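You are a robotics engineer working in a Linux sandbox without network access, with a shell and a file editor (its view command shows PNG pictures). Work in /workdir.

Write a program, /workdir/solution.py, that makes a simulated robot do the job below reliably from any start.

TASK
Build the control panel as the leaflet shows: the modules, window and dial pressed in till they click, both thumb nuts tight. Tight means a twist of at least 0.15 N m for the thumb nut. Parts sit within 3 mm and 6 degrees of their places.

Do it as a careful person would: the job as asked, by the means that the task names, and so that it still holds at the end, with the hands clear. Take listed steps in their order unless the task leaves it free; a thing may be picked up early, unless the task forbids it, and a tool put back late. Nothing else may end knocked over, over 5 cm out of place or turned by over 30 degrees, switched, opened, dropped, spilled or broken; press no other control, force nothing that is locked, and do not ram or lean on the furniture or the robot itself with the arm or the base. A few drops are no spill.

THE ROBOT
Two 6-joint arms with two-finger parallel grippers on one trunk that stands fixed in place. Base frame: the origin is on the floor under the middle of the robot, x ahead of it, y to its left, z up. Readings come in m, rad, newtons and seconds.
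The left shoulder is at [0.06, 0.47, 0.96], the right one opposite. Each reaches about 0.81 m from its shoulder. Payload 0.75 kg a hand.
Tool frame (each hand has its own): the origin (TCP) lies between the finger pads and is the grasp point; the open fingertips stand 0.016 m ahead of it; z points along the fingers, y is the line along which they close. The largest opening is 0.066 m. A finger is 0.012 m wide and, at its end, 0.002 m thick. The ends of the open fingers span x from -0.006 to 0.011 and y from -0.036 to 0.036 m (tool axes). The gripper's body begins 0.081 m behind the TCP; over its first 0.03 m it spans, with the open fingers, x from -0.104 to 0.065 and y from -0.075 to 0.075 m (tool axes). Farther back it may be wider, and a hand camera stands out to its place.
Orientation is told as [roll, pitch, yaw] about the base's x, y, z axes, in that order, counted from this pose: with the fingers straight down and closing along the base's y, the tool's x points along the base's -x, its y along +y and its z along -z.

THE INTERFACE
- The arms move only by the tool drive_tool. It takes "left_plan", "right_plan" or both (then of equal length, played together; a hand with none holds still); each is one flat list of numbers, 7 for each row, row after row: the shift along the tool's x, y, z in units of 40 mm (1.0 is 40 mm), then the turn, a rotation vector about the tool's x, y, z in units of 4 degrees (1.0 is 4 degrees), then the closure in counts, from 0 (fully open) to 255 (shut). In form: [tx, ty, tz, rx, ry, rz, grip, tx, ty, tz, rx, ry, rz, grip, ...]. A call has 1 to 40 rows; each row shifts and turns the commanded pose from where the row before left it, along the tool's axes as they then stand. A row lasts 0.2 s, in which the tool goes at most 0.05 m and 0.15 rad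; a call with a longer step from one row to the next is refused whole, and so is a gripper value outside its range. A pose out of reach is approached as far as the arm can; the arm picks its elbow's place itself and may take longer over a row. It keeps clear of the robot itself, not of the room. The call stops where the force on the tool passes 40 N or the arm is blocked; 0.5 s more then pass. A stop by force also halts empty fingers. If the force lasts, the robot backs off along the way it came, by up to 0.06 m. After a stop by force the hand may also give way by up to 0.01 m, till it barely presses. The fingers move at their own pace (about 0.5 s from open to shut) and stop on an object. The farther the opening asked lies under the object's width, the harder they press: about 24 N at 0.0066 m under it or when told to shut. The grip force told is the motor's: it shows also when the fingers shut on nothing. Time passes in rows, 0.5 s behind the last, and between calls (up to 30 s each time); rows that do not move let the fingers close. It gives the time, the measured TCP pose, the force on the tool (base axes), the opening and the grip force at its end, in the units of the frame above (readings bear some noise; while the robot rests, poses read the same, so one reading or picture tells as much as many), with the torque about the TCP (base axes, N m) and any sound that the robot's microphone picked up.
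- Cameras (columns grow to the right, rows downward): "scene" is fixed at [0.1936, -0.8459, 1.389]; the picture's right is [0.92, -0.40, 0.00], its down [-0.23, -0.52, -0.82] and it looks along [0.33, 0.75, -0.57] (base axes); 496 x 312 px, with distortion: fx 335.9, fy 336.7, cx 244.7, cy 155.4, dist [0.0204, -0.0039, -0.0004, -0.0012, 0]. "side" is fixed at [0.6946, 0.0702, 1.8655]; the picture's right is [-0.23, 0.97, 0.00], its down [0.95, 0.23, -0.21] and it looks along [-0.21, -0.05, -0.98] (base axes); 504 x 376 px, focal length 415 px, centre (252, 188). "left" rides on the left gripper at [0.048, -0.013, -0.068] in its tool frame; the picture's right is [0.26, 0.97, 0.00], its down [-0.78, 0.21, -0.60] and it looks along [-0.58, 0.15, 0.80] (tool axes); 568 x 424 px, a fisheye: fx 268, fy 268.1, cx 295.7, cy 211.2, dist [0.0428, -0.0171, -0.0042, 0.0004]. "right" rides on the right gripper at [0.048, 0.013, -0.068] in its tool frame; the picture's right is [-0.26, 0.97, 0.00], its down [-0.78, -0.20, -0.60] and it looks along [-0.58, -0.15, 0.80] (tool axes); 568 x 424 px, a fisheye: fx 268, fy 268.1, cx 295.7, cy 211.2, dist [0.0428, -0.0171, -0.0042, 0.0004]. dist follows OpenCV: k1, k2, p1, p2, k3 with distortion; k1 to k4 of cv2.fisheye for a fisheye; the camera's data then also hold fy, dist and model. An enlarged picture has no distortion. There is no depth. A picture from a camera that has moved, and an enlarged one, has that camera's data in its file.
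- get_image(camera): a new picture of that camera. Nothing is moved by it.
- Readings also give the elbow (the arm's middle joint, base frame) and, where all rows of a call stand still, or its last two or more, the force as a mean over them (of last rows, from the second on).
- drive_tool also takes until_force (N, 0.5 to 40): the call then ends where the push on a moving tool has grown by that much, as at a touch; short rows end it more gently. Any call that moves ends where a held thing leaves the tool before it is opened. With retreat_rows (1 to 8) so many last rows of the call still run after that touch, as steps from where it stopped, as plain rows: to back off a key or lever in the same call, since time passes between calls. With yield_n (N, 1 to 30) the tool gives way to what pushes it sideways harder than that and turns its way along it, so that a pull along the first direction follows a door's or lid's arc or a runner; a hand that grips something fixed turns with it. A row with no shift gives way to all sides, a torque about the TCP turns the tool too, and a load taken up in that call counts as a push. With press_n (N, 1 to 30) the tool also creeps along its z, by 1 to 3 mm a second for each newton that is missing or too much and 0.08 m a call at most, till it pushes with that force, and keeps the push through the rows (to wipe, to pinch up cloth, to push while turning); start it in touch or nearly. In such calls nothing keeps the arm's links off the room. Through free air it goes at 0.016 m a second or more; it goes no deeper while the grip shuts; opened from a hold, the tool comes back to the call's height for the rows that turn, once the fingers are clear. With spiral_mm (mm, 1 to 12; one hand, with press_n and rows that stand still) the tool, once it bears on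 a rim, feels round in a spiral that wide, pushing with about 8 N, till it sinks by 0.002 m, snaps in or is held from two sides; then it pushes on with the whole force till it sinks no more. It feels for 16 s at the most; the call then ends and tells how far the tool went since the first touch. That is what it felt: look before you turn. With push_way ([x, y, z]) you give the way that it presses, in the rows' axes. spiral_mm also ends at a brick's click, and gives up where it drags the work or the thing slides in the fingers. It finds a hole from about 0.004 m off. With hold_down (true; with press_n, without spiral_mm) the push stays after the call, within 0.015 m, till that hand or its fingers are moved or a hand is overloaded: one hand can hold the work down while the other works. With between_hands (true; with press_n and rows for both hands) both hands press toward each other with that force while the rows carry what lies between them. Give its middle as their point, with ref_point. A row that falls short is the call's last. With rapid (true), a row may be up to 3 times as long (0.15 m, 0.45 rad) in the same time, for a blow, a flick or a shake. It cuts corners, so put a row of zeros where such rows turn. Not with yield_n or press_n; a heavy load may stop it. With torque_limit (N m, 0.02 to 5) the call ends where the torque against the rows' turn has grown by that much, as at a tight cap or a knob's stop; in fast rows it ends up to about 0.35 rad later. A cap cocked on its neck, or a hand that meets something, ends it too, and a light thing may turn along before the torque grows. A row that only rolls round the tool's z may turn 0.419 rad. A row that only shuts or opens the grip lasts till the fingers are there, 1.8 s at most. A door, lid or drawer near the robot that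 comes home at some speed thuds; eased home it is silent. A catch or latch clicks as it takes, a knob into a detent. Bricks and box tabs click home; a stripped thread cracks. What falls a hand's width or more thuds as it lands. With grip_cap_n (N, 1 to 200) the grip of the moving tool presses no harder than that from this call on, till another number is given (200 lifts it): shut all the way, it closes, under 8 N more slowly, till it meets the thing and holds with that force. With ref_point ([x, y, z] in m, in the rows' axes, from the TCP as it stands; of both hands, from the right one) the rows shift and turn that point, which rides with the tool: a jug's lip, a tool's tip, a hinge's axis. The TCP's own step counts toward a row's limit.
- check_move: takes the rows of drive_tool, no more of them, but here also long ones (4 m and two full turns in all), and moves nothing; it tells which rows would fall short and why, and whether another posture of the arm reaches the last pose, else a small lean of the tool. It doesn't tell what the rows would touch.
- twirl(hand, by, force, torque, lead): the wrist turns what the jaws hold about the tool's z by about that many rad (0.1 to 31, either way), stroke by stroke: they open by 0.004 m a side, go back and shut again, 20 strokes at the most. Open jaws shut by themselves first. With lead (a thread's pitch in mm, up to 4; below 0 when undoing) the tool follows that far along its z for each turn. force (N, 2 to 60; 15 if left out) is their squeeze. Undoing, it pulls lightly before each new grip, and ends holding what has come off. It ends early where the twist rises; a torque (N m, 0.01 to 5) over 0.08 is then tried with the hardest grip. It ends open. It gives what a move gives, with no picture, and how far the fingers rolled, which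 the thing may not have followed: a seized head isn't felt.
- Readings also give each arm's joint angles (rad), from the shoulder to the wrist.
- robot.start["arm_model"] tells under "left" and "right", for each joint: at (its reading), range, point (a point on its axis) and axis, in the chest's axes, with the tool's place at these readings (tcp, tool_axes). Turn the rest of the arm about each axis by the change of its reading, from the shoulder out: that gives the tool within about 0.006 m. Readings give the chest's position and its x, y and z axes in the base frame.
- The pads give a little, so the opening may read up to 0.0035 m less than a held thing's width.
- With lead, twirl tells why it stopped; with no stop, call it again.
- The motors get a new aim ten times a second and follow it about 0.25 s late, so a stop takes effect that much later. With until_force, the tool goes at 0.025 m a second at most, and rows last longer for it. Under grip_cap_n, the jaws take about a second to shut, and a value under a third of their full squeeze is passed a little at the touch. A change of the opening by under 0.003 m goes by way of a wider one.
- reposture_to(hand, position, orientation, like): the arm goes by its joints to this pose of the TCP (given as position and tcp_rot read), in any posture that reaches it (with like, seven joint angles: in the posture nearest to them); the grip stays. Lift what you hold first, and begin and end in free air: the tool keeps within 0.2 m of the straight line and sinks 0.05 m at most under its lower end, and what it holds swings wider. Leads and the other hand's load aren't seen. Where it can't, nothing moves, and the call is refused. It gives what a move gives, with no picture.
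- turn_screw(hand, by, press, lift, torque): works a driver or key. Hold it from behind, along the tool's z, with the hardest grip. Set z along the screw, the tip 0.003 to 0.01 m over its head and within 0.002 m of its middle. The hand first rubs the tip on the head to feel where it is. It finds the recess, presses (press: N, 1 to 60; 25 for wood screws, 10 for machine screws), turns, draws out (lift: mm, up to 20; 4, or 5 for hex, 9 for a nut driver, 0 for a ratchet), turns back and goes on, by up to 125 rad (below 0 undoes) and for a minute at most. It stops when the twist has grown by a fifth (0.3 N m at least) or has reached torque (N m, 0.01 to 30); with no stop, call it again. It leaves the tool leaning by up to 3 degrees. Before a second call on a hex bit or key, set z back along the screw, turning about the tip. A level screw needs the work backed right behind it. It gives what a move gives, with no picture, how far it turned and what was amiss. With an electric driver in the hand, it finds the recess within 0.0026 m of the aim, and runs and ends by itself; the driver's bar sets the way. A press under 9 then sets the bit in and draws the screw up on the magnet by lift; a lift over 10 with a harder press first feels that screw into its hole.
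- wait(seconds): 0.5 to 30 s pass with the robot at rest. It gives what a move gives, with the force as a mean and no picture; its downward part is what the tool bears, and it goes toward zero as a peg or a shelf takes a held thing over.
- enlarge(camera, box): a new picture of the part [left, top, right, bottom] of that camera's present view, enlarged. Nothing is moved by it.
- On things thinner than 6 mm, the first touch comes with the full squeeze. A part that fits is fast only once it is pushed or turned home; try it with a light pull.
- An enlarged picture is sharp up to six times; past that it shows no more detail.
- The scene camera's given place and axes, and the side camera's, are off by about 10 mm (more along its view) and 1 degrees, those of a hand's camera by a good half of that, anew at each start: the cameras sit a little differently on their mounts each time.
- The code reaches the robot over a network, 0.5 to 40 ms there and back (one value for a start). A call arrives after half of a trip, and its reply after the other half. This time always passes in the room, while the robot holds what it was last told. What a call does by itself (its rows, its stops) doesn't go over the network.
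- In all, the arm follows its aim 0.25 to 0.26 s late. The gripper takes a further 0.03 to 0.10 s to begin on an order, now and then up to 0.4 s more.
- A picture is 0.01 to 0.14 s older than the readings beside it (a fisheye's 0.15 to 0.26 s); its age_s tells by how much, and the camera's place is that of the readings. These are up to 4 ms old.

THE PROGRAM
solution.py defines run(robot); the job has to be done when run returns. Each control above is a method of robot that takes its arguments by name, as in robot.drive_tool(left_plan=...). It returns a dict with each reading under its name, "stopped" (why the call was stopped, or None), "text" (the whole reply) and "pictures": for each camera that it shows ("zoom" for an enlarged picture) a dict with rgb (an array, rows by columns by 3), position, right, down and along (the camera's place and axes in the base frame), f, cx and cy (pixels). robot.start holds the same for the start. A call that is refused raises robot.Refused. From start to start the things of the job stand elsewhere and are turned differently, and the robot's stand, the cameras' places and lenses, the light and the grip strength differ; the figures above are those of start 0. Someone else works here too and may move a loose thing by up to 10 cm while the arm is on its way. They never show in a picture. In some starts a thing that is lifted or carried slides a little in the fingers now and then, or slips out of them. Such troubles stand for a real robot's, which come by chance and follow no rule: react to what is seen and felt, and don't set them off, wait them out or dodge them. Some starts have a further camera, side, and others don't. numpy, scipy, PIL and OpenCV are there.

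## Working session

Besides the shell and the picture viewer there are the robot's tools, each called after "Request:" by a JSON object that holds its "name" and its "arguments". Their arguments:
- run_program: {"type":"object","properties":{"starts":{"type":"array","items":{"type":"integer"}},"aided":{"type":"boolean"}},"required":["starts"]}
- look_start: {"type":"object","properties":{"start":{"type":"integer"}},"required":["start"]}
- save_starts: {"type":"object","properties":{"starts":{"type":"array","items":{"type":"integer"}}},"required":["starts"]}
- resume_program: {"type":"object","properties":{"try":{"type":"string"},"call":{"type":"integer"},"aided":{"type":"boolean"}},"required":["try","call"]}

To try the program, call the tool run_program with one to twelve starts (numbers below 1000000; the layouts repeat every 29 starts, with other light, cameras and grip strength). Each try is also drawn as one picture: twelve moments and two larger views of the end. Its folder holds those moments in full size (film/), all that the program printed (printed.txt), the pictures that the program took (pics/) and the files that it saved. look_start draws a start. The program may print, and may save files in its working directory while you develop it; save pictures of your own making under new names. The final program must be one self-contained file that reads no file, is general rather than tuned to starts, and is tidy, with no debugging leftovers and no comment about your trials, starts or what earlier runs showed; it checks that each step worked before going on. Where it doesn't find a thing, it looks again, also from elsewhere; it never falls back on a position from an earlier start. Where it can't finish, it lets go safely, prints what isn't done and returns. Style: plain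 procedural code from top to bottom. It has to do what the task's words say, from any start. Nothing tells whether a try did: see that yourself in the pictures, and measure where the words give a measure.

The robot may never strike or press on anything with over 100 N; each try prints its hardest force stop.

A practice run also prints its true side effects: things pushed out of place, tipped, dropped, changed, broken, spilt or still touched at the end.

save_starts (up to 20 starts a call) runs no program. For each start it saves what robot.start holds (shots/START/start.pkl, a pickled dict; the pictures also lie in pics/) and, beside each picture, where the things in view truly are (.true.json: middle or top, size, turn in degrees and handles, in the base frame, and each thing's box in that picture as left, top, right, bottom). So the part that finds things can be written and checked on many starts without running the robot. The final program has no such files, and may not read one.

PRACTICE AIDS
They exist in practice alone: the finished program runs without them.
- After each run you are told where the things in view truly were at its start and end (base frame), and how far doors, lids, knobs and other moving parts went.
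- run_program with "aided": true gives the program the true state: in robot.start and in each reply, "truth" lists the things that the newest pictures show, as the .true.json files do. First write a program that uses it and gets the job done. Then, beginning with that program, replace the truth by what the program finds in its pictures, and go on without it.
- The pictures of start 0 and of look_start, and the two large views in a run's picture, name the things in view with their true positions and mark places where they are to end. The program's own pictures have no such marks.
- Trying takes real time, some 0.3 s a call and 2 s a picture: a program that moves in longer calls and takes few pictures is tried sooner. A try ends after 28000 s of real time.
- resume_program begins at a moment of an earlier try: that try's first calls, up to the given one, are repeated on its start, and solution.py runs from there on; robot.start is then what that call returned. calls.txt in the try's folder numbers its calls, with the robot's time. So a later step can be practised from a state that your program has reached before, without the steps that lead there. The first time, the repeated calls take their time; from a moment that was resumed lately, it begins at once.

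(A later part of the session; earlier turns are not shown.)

```bash
cd /workdir; wc -l src/*.py
```

```text
    66 src/00_head.py
   134 src/10_shapes.py
   130 src/20_parts.py
   166 src/30_vision.py
   209 src/35_finding.py
   183 src/40_arms.py
   211 src/45_planning.py
   189 src/50_looking.py
   319 src/60_knowing.py
   387 src/70_handling.py
    84 src/75_nuts.py
   219 src/80_job.py
  2297 total
```

```bash
cd /workdir; cat src/70_handling.py
```

```text
# ---------------------------------------------------------------- picking up and putting down

def approach(arm, pose, tolerance, *lead_in, lever=0):
    """Comes down to the pose by way of the heights in lead_in, and corrects its aim till it is within the tolerance.

    That holds for points as far from the tool as the lever, too. All are in mm.
    """
    move(arm, *[shifted(pose, height * MM * Z) for height in (*lead_in, 0.5)], pace=0.4, rest=1)
    blocked = 0
    for attempt in range(6):
        miss, yaw = difference(pose, tool_pose(arm))[:3] / MM, difference(pose, tool_pose(arm))[5]
        note("  approach", miss, yaw / DEG, np.round(arm["lag"] * 1e3))
        if max(np.hypot(*miss[:2]), abs(yaw) * lever) < tolerance + 0.1 * attempt and abs(miss[2]) < 1.3 + 0.2 * attempt:
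            return
        blocked += miss[2] < -3.5
        if blocked > 2:
            raise RuntimeError("something is in the way")
        if np.linalg.norm(miss) > 3.5 or miss[2] > 1.5 or pose[2, 2] > -0.7:
            move(arm, shifted(pose, 0.15 * miss * MM))
        else:
            steer(arm, np.minimum(miss, [9, 9, 0]) * MM, yaw)


def relax(arm, rest=0):
    """Leaves the tool where it is, each joint's command in the middle of its play."""
    drive(arm, [arm["angles"] + play_of(arm, tool_pose(arm)).mean(0)], rest)


def lift(arm, height, rest=0):
    pose = tool_pose(arm)
    move(arm, shifted(pose, 2 * MM * Z), shifted(pose, 0.3 * height * Z), shifted(pose, height * Z), pace=0.4, rest=rest)


def lift_off(arm):
    """Takes the load off the fingertips by the shoulder alone, so that they don't scrape."""
    lag = arm["lag"].copy()
    lag[1] = play_of(arm, tool_pose(arm))[0, 1] - 0.008
    drive(arm, [arm["angles"] + lag])


def reach_for(bench, thing, choice):
    """Brings the open fingers to the thing, after a last look at it from just above."""
    arm = choice["arm"]
    set_gap(arm, max(choice["gap"], 0.025))
    travel(bench, arm, shifted(thing["pose"] @ choice["reach"], 0.035 * Z))
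    if thing["seat"] is not None:
        seen = sight_panel(bench, look(arm, carry(thing["pose"] @ choice["reach"], PAD), 0.12))
    else:
        target = carry(thing["pose"] @ choice["reach"], PAD) if is_large(thing) else middle_of(thing)
        view, others = look(arm, target, min(thing["model"]["radius"], 0.1) + 0.02), neighbours(bench, thing, thing["pose"])
        score, pose = recognise(view, thing, [shifted(thing["pose"], z * MM * Z) for z in (0, -3, 3)], 9, others)
        note(" hover", score, difference(pose, thing["pose"]) / U)
        show(view, thing["model"], pose, others, score)
        seen = score > (0.68 if is_large(thing) else 0.5)
        thing["pose"] = pose if seen else thing["pose"]
    if not seen:
        raise RuntimeError(f"the {thing['name']} isn't where it was")
    set_gap(arm, choice["gap"])
    approach(arm, thing["pose"] @ choice["reach"], 1.2, 25)


def grasp(bench, thing, choice):
    arm = choice["arm"]
    reach_for(bench, thing, choice)
    set_gap(arm, 0)
    drive(arm, [], 3)
    note(" gap", arm["gap"] / MM, choice["width"] / MM)
    if not choice["width"] - 4 * MM < arm["gap"] < choice["width"] + 6 * MM:
        release(bench, arm, choice["gap"])
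        raise RuntimeError(f"the fingers missed the {thing['name']}")


def release(bench, arm, gap):
    """Opens the fingers where they are, and lifts them clear."""
    hold, bench["hold"] = bench["hold"], None
    relax(arm)
    if hold:
        hold["thing"]["pose"] = tool_pose(arm) @ inverse(hold["grip"])
    set_gap(arm, gap)
    drive(arm, [], 3)
    lift(arm, 0.035)


def check_hold(bench):
    """Measures how the thing lies in the fingers. It may slide and pivot between the pads, and seldom cants."""
    hold = bench["hold"]
    arm, thing = hold["arm"], hold["thing"]
    if arm["gap"] < hold["width"] - 4 * MM:
        raise RuntimeError(f"the {thing['name']} has slipped out of the fingers")
    pad = carry(tool_pose(arm), PAD)
    target = pad if is_large(thing) else carry(tool_pose(arm) @ inverse(hold["grip"]), thing["model"]["middle"])
    view = look(arm, target, min(thing["model"]["radius"], 0.1) + 0.012)
    tool, score, pose = tool_pose(arm), -1, None
    axes = np.kron(np.eye(2), tool[:3, :3])
    for enough, most_pitch, most_cant in ((0.72, 5, 0), (0.66, 50, 0), (0, 45, 30)):
        angles = sorted(np.mgrid[-most_cant:most_cant + 1:5, -most_pitch:most_pitch + 1:5, :1].reshape(3, -1).T * DEG,
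                        key=np.linalg.norm)
        guesses = [tool @ pivoted(angle) @ inverse(hold["grip"]) for angle in angles]
        doubt = spread(4, 8) if most_cant or is_large(thing) else spread([4, 1, 4], [0.7, 5, 0.7])
        result = recognise(view, thing, guesses, 4 + most_pitch / 10, (), axes @ doubt @ axes.T)
        note(" hold", result[0], difference(inverse(tool) @ result[1], inverse(hold["grip"])) / U)
        if result[0] > score + 0.07:
            score, pose = result
        if score > enough:
            break
    show(view, thing["model"], pose, (), score)
    if score < (0.6 if is_large(thing) else 0.42):
        raise RuntimeError(f"the {thing['name']} can't be made out between the fingers")
    thing["pose"], hold["grip"] = pose, inverse(pose) @ tool


def set_down(bench, pose):
    """Puts the held thing down at about that pose."""
    hold = bench["hold"]
    arm, tool = hold["arm"], pose @ hold["grip"]
    move(arm, shifted(tool, 8 * MM * Z), shifted(tool, 4 * MM * Z), shifted(tool, -MM * Z), pace=0.15, rest=1)
    for _ in range(3):
        before = tool_pose(arm)
        move(arm, shifted(before, -3 * MM * Z))
        if before[2, 3] - tool_pose(arm)[2, 3] < 1.2 * MM:
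            break
    note(" set down", difference(tool_pose(arm), tool) / U)
    release(bench, arm, opening(hold["width"], 7))


def let_go(bench):
    """Ends a try that went wrong: puts down what is held, and lifts the hands clear."""
    hold = bench["hold"]
    if hold:
        arm, thing = hold["arm"], hold["thing"]
        thing["pose"] = tool_pose(arm) @ inverse(hold["grip"])
        try:
            relax(arm, rest=2)
            if arm["gap"] > 3 * MM:
                pose = best_stopover(bench, hold)[1]
                travel(bench, arm, shifted(pose @ hold["grip"], 0.02 * Z))
                set_down(bench, pose)
            else:
                middle = middle_of(thing)
                thing["pose"] = resting(thing["model"], thing["pose"][:3, :3], middle, height_map(bench, [thing])[cells(middle)])
        except RuntimeError:
            release(bench, arm, opening(hold["width"], 5))
        bench["hold"] = None
    for arm in bench["arms"]:
        if tool_pose(arm)[2, 3] < bench["station"][2, 3] + 0.06:
            lift(arm, 0.04)


# ---------------------------------------------------------------- fitting parts to their seats

# How far above its seat a part first meets the socket or the peg that it goes into or over, in mm.
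ENTRY = {"circuit board": 22, "selector switch": 4.7, "display": 4.7, "buzzer": 3.9, "coding plug": 4.7, "relay": 4.7,
         "grey button": 9.9, "green button": 9.9, "red button": 9.9, "light ring": 24, "fascia": 15, "thumb nut": 12,
         "dial": 12, "window": 3}
# For the large parts: the radius of the posts, the height of the holes' mouths in the part, and its tipping.
POSTS = {"circuit board": (6, 0, 0.27), "fascia": (3, 10, 0.12)}
ON_SHAFT = ("light ring", "dial")
# The parts that are let go so many mm above their seats, to slide down by themselves.
LET_GO = {"light ring": 19.5, "thumb nut": 6.5, "dial": 13.5}
# Where a small part is tried on its seat after each look, in mm toward the shoulder and sideways.
TRIES = [[(0, 0), (1.7, 0), (-1.7, 0)], [(0, 0), (0.8, 1.7), (0.8, -1.7), (3.3, 0)],
         [(-1, 1.7), (-1, -1.7), (-3.3, 0), (2.6, 1.7), (2.6, -1.7)]]
CLICKING = ("selector switch", "display", "buzzer", "coding plug", "relay", "window", "dial")


def height_over(hold, goal):
    """How far the held thing is above the goal, in mm."""
    return ((tool_pose(hold["arm"]) @ inverse(hold["grip"]))[2, 3] - goal[2, 3]) / MM


def entry_pose(thing, goal, way, tipping, ahead, height):
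    """A large part's pose so many mm along its way and over the posts' tops, tipped so that they dip into its holes."""
    radius, mouth, angle = POSTS[thing["name"]]
    pivot, rotation = (mouth * Z - radius * way * Y) * MM, turn(tipping * angle * way * X)
    return goal @ frame(rotation, pivot - rotation @ pivot + (ahead * way * Y + (ENTRY[thing["name"]] + height) * Z) * MM)


def slide_in(bench, goal):
    """Draws a large part along, tipped, till the posts catch in its holes, then rights and lowers it."""
    hold = bench["hold"]
    arm, thing = hold["arm"], hold["thing"]
    zones = danger_zones(height_map(bench, [thing]))

    def tool_at(way, *place):
        return entry_pose(thing, goal, way, *place) @ hold["grip"]

    way = min((-1, 1), key=lambda way: max(strain(arm, tool_at(way, 1, ahead, 0)) for ahead in (-9, 2))
              + crowding(zones, tool_at(way, 1, 2, 0), hold["width"]))
    if thing["name"] == "circuit board":
        back, beyond, dip = -6.5, 3.5, -4.5
        approach(arm, tool_at(way, 1, 0, 18), 1)
        move(arm, tool_at(way, 1, 0, 7), tool_at(way, 1, back, 5), pace=0.1)
    else:
        back, beyond, dip = -3, 2.5, -2
        approach(arm, tool_at(way, 1, back - 1, 4), 1.2, 8)
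    # Tipping, way and height in mm, and the pushes down and forward in N.
    drawing = [(1, back, 0, 0, 0), *[(1, ahead, dip, 0, 0.5) for ahead in np.linspace(back, beyond, 6)]]
    righting = [(tipping, beyond, min(dip, -3), 1, beyond / 3.5) for tipping in (0.8, 0.6, 0.4, 0.2, 0, -0.12)]
    righting.append((0, beyond - 0.5, -4, 1, 0))
    for stages in (drawing[:2], drawing[2:], righting):
        push(arm, [(tool_at(way, *place), along * way * goal[:3, 1] - down * Z) for *place, down, along in stages])
        note(" slid", way * goal[:2, 1], difference(tool_pose(arm) @ inverse(hold["grip"]), entry_pose(thing, goal, way, stages[-1][0], 0, 0))[:3] / MM, 0)
    return sink(bench, goal, tool_pose(arm), 0.5) < (11 if thing["name"] == "circuit board" else 3.5)


def sink(bench, goal, tool, enough):
    """Lowers the part bit by bit to enough mm over the goal, wriggling it where it is held up. Gives the height reached."""
    hold = bench["hold"]
    arm, name = hold["arm"], hold["thing"]["name"]
    step, radius, load, patience = (3, 1.2, 1, 3) if name in POSTS else (1.2, 0, 0, 0) if name in ON_SHAFT else (1.8, 0.8, 1.1, 3)
    height, held_up, stalls = height_over(hold, goal), 0, 0
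    while height > enough and stalls <= patience and not has_clicked(bench):
        tool = frame(tool[:3, :3], np.where([height < ENTRY[name] - 2] * 2 + [True], tool_pose(arm)[:3, 3], tool[:3, 3]))
        if stalls:
            angles = np.linspace(0, 2 * np.pi, 4 + 2 * stalls)
            push(arm, [(shifted(tool, (radius * stalls * way - step * Z) * MM), stalls * (0.2 * way - load * Z))
                       for way in [*np.c_[np.cos(angles), np.sin(angles), 0 * angles], np.zeros(3)]], 1)
        else:
            miss = 0.8 * difference(tool, tool_pose(arm)) * (height > ENTRY[name] - 0.5)
            steer(arm, miss[:3] - step * MM * Z, miss[5])
        before, height = height, height_over(hold, goal)
        note("  down", stalls, difference(tool_pose(arm) @ inverse(hold["grip"]), goal)[:3] / MM - ENTRY[name] * Z)
        held_up = max(held_up + 0.8 * step - (before - height), 0)
        stalls = stalls + 1 if before - height < 0.6 and held_up > 2 else 0
    return height


def feel_in(bench, goal, tries):
    """Tries the part on its seat here and there, till it goes in."""
    hold = bench["hold"]
    arm, name, large = hold["arm"], hold["thing"]["name"], is_large(hold["thing"])
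    inward, enough = toward_shoulder(arm, goal[:3, 3]), LET_GO.get(name, 0.5)
    hover = ENTRY[name] + (4.5 if large else 3.5 if name in ON_SHAFT else 2.5)
    for k, (x, y) in enumerate(tries):
        tool = shifted(goal @ hold["grip"], (x * inward + y * np.cross(Z, inward) + hover * Z) * MM)
        if k:
            lift_off(arm)
            lift(arm, (max(hover - height_over(hold, goal), 3) + 3) * MM)
        elif name == "circuit board":
            approach(arm, shifted(tool, 16 * MM * Z), 1, 4)
        approach(arm, tool, 0.7, 12, 7, 3, lever=200 * large)
        height = sink(bench, goal, tool, enough)
        note(" try", name, x, y, "lean", int(np.arccos(-tool[2, 2]) / DEG), height - ENTRY[name], bench["sounds"])
        if height <= max(enough, 0.4 * ENTRY[name]) or has_clicked(bench) or name == "dial":
            return True
    return False


def clicks_missing(bench):
    """How many parts have yet to click: a part snaps as it goes home, and pops if it comes out again."""
    return max(0, len(bench["sounds"]) - 2 * bench["sounds"].count("snap"))


def has_clicked(bench):
    return "due" in bench["sounds"] and not clicks_missing(bench)


def tap(bench, thing):
    """Presses a part in its seat with the fingertips, ever harder till it is heard. They straddle the selector's shaft."""
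    straddling = thing["model"] is SELECTOR
    ring = [ring for ring in things_named(bench, "light ring") if straddling and is_near(ring, middle_of(thing), 0.01)]
    top = (12 + 10 * len(ring)) * MM if straddling else thing["model"]["size"][2]
    target = dict(thing, pinches=[((0, 0, top / MM + 4), ANY_WAY, 9 * straddling, 0)], failed=[])
    choice = best_grip(bench, target, np.zeros((2, 1)), danger_zones(height_map(bench, [thing, *ring])))
    note(" tap", thing["name"], choice["cost"])
    if choice["cost"] >= 80:
        raise RuntimeError(f"there is no way to press the {thing['name']}")
    arm, reach = choice["arm"], choice["reach"]
    # The soft arm pushes outward as it pushes down, so its way slants inward.
    way = (0.35 * toward_shoulder(arm, middle_of(thing)) - Z) * MM
    lowest = carry(reach, np.array([4 - np.clip(50 * reach[2, 0], -5, 5), 0, 15]) * MM)
    reach = shifted(reach, top * Z - lowest - 7 * way @ thing["pose"][:3, :3])
    heard = len(bench["sounds"])
    reach_for(bench, thing, dict(choice, reach=reach, gap=18 * MM * straddling))
    push(arm, [(shifted(tool_pose(arm), 1.5 * way), np.zeros(3))])
    step = np.linalg.solve(chain(arm, arm["angles"])[1], np.r_[way, 0, 0, 0])
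    for size in [0.8] * 16 + [2] * 5:
        if len(bench["sounds"]) == heard:
            drive(arm, [arm["angles"] + arm["lag"] + size * step])
            note("  press", difference(tool_pose(arm), thing["pose"] @ reach)[:3] / MM - 7 * way / MM, np.round(arm["lag"] * 1e3))
    lift_off(arm)
    lift(arm, 0.035)


def goals_of(bench, thing, seat):
    """The poses in which the thing sits right on the seat."""
    goal = bench["things"][0]["pose"] @ seat
    return np.array([reoriented(thing["model"], goal, (goal @ other)[:3, :3]) for other in thing["alike"]])


def hover_over(thing, goal, grip, height=32):
    """The tool's pose so many mm over the seat's entry, drawn back till the camera sees the seat past the part."""
    tool = goal @ grip
    return shifted(tool, ((ENTRY[thing["name"]] + height) * Z - 0.4 * height * unit(tool[:3, 0] * [1, 1, 0])) * MM)


def put_in_seat(bench, seat, which):
    """Brings the held part into its seat, and presses it home."""
    hold = bench["hold"]
    arm, thing = hold["arm"], hold["thing"]
    name = thing["name"]
    for attempt, tries in enumerate(TRIES[1:2] if is_large(thing) else TRIES):
        over = hover_over(thing, goals_of(bench, thing, seat)[which], hold["grip"])
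        if attempt:
            lift(arm, 0.015)
            move(arm, over, rest=2)
        else:
            travel(bench, arm, over)
        check_hold(bench)
        if not is_large(thing) and not sight_panel(bench, look(arm, goals_of(bench, thing, seat)[0][:3, 3], 0.11)):
            raise RuntimeError("the panel isn't where it was")
        goal = goals_of(bench, thing, seat)[which]
        if goal[2, 2] < 0:
            which, upright = which - 1, goals_of(bench, thing, seat)[which - 1]
            goal, hold["grip"] = upright, inverse(upright) @ goal @ hold["grip"]
        if feel_in(bench, goal, tries):
            break
        truth(arm, name)
    else:
        raise RuntimeError(f"the {name} doesn't go into its seat")
    release(bench, arm, opening(hold["width"], 3))
    if name in ON_SHAFT:
        thing["pose"] = goal
    truth(arm, name)


def is_on_panel(bench, thing):
    return (np.abs(carry(inverse(bench["things"][0]["pose"]), middle_of(thing))[:2]) < [0.17, 0.07]).all()


def plan_grip(bench, thing, goals):
    thing["origin"] = thing["pose"]
    choice, stops = plan_route(bench, thing, goals)
    if choice["cost"] >= 80:
        raise RuntimeError(f"there is no way to grip the {thing['name']}")
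    reach = thing["pose"] @ choice["reach"]
    note(" plan", choice["arm"]["name"], choice["cost"], "lean", np.arccos(min(1, -reach[2, 2])) / DEG, "width", choice["width"] / MM, "stretch", stretch(choice["arm"], reach) / MM)
    return dict(choice, thing=thing, stops=stops)


def pick_up(bench, hold):
    """Grips and lifts the thing. The grip counts as failed till the thing has been put down well."""
    thing = hold["thing"]
    thing["failed"].append((thing["pose"] @ hold["reach"])[:3, :3])
    grasp(bench, thing, hold)
    thing["handled"], bench["hold"] = True, hold
    lift(hold["arm"], 0.03, 2)
    check_hold(bench)


def put_down(bench, pose):
    hold = bench["hold"]
    travel(bench, hold["arm"], shifted(pose @ hold["grip"], 0.02 * Z))
    check_hold(bench)
    set_down(bench, pose)
    hold["thing"]["failed"].pop()


def put_aside(bench, thing):
    """Takes the thing to a free place on the mat."""
    hold = plan_grip(bench, thing, thing["pose"][None])
    pick_up(bench, hold)
    put_down(bench, best_stopover(bench, hold)[1])


def carry_toward_seat(bench, thing, seat):
    """Takes the part into its seat, or to the next stopover on the way."""
    hold = plan_grip(bench, thing, goals_of(bench, thing, seat))
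    arm, goal = hold["arm"], goals_of(bench, thing, seat)[0]
    hides_panel = is_large(thing) and is_on_panel(bench, thing)
    if is_large(thing) and not hides_panel and strain(arm, goal @ hold["grip"]) < 15:
        set_gap(arm, FULL_GAP)
        travel(bench, arm, hover_over(thing, goal, hold["grip"], 110))
        if not sight_panel(bench, look(arm, goal[:3, 3], 0.2)):
            raise RuntimeError("the panel isn't where it was")
    pick_up(bench, hold)
    zones = danger_zones(height_map(bench, [thing]))
    (cost,), (which,) = seating_costs(arm, thing, goals_of(bench, thing, seat), hold["grip"][None], [hold["width"]], zones)
    detour, pose = best_stopover(bench, hold)
    note(" seat cost", cost, "detour", detour)
    if cost < detour + 1.5 and not hides_panel:
        put_in_seat(bench, seat, which)
        thing["failed"].pop()
    else:
        put_down(bench, pose)
```

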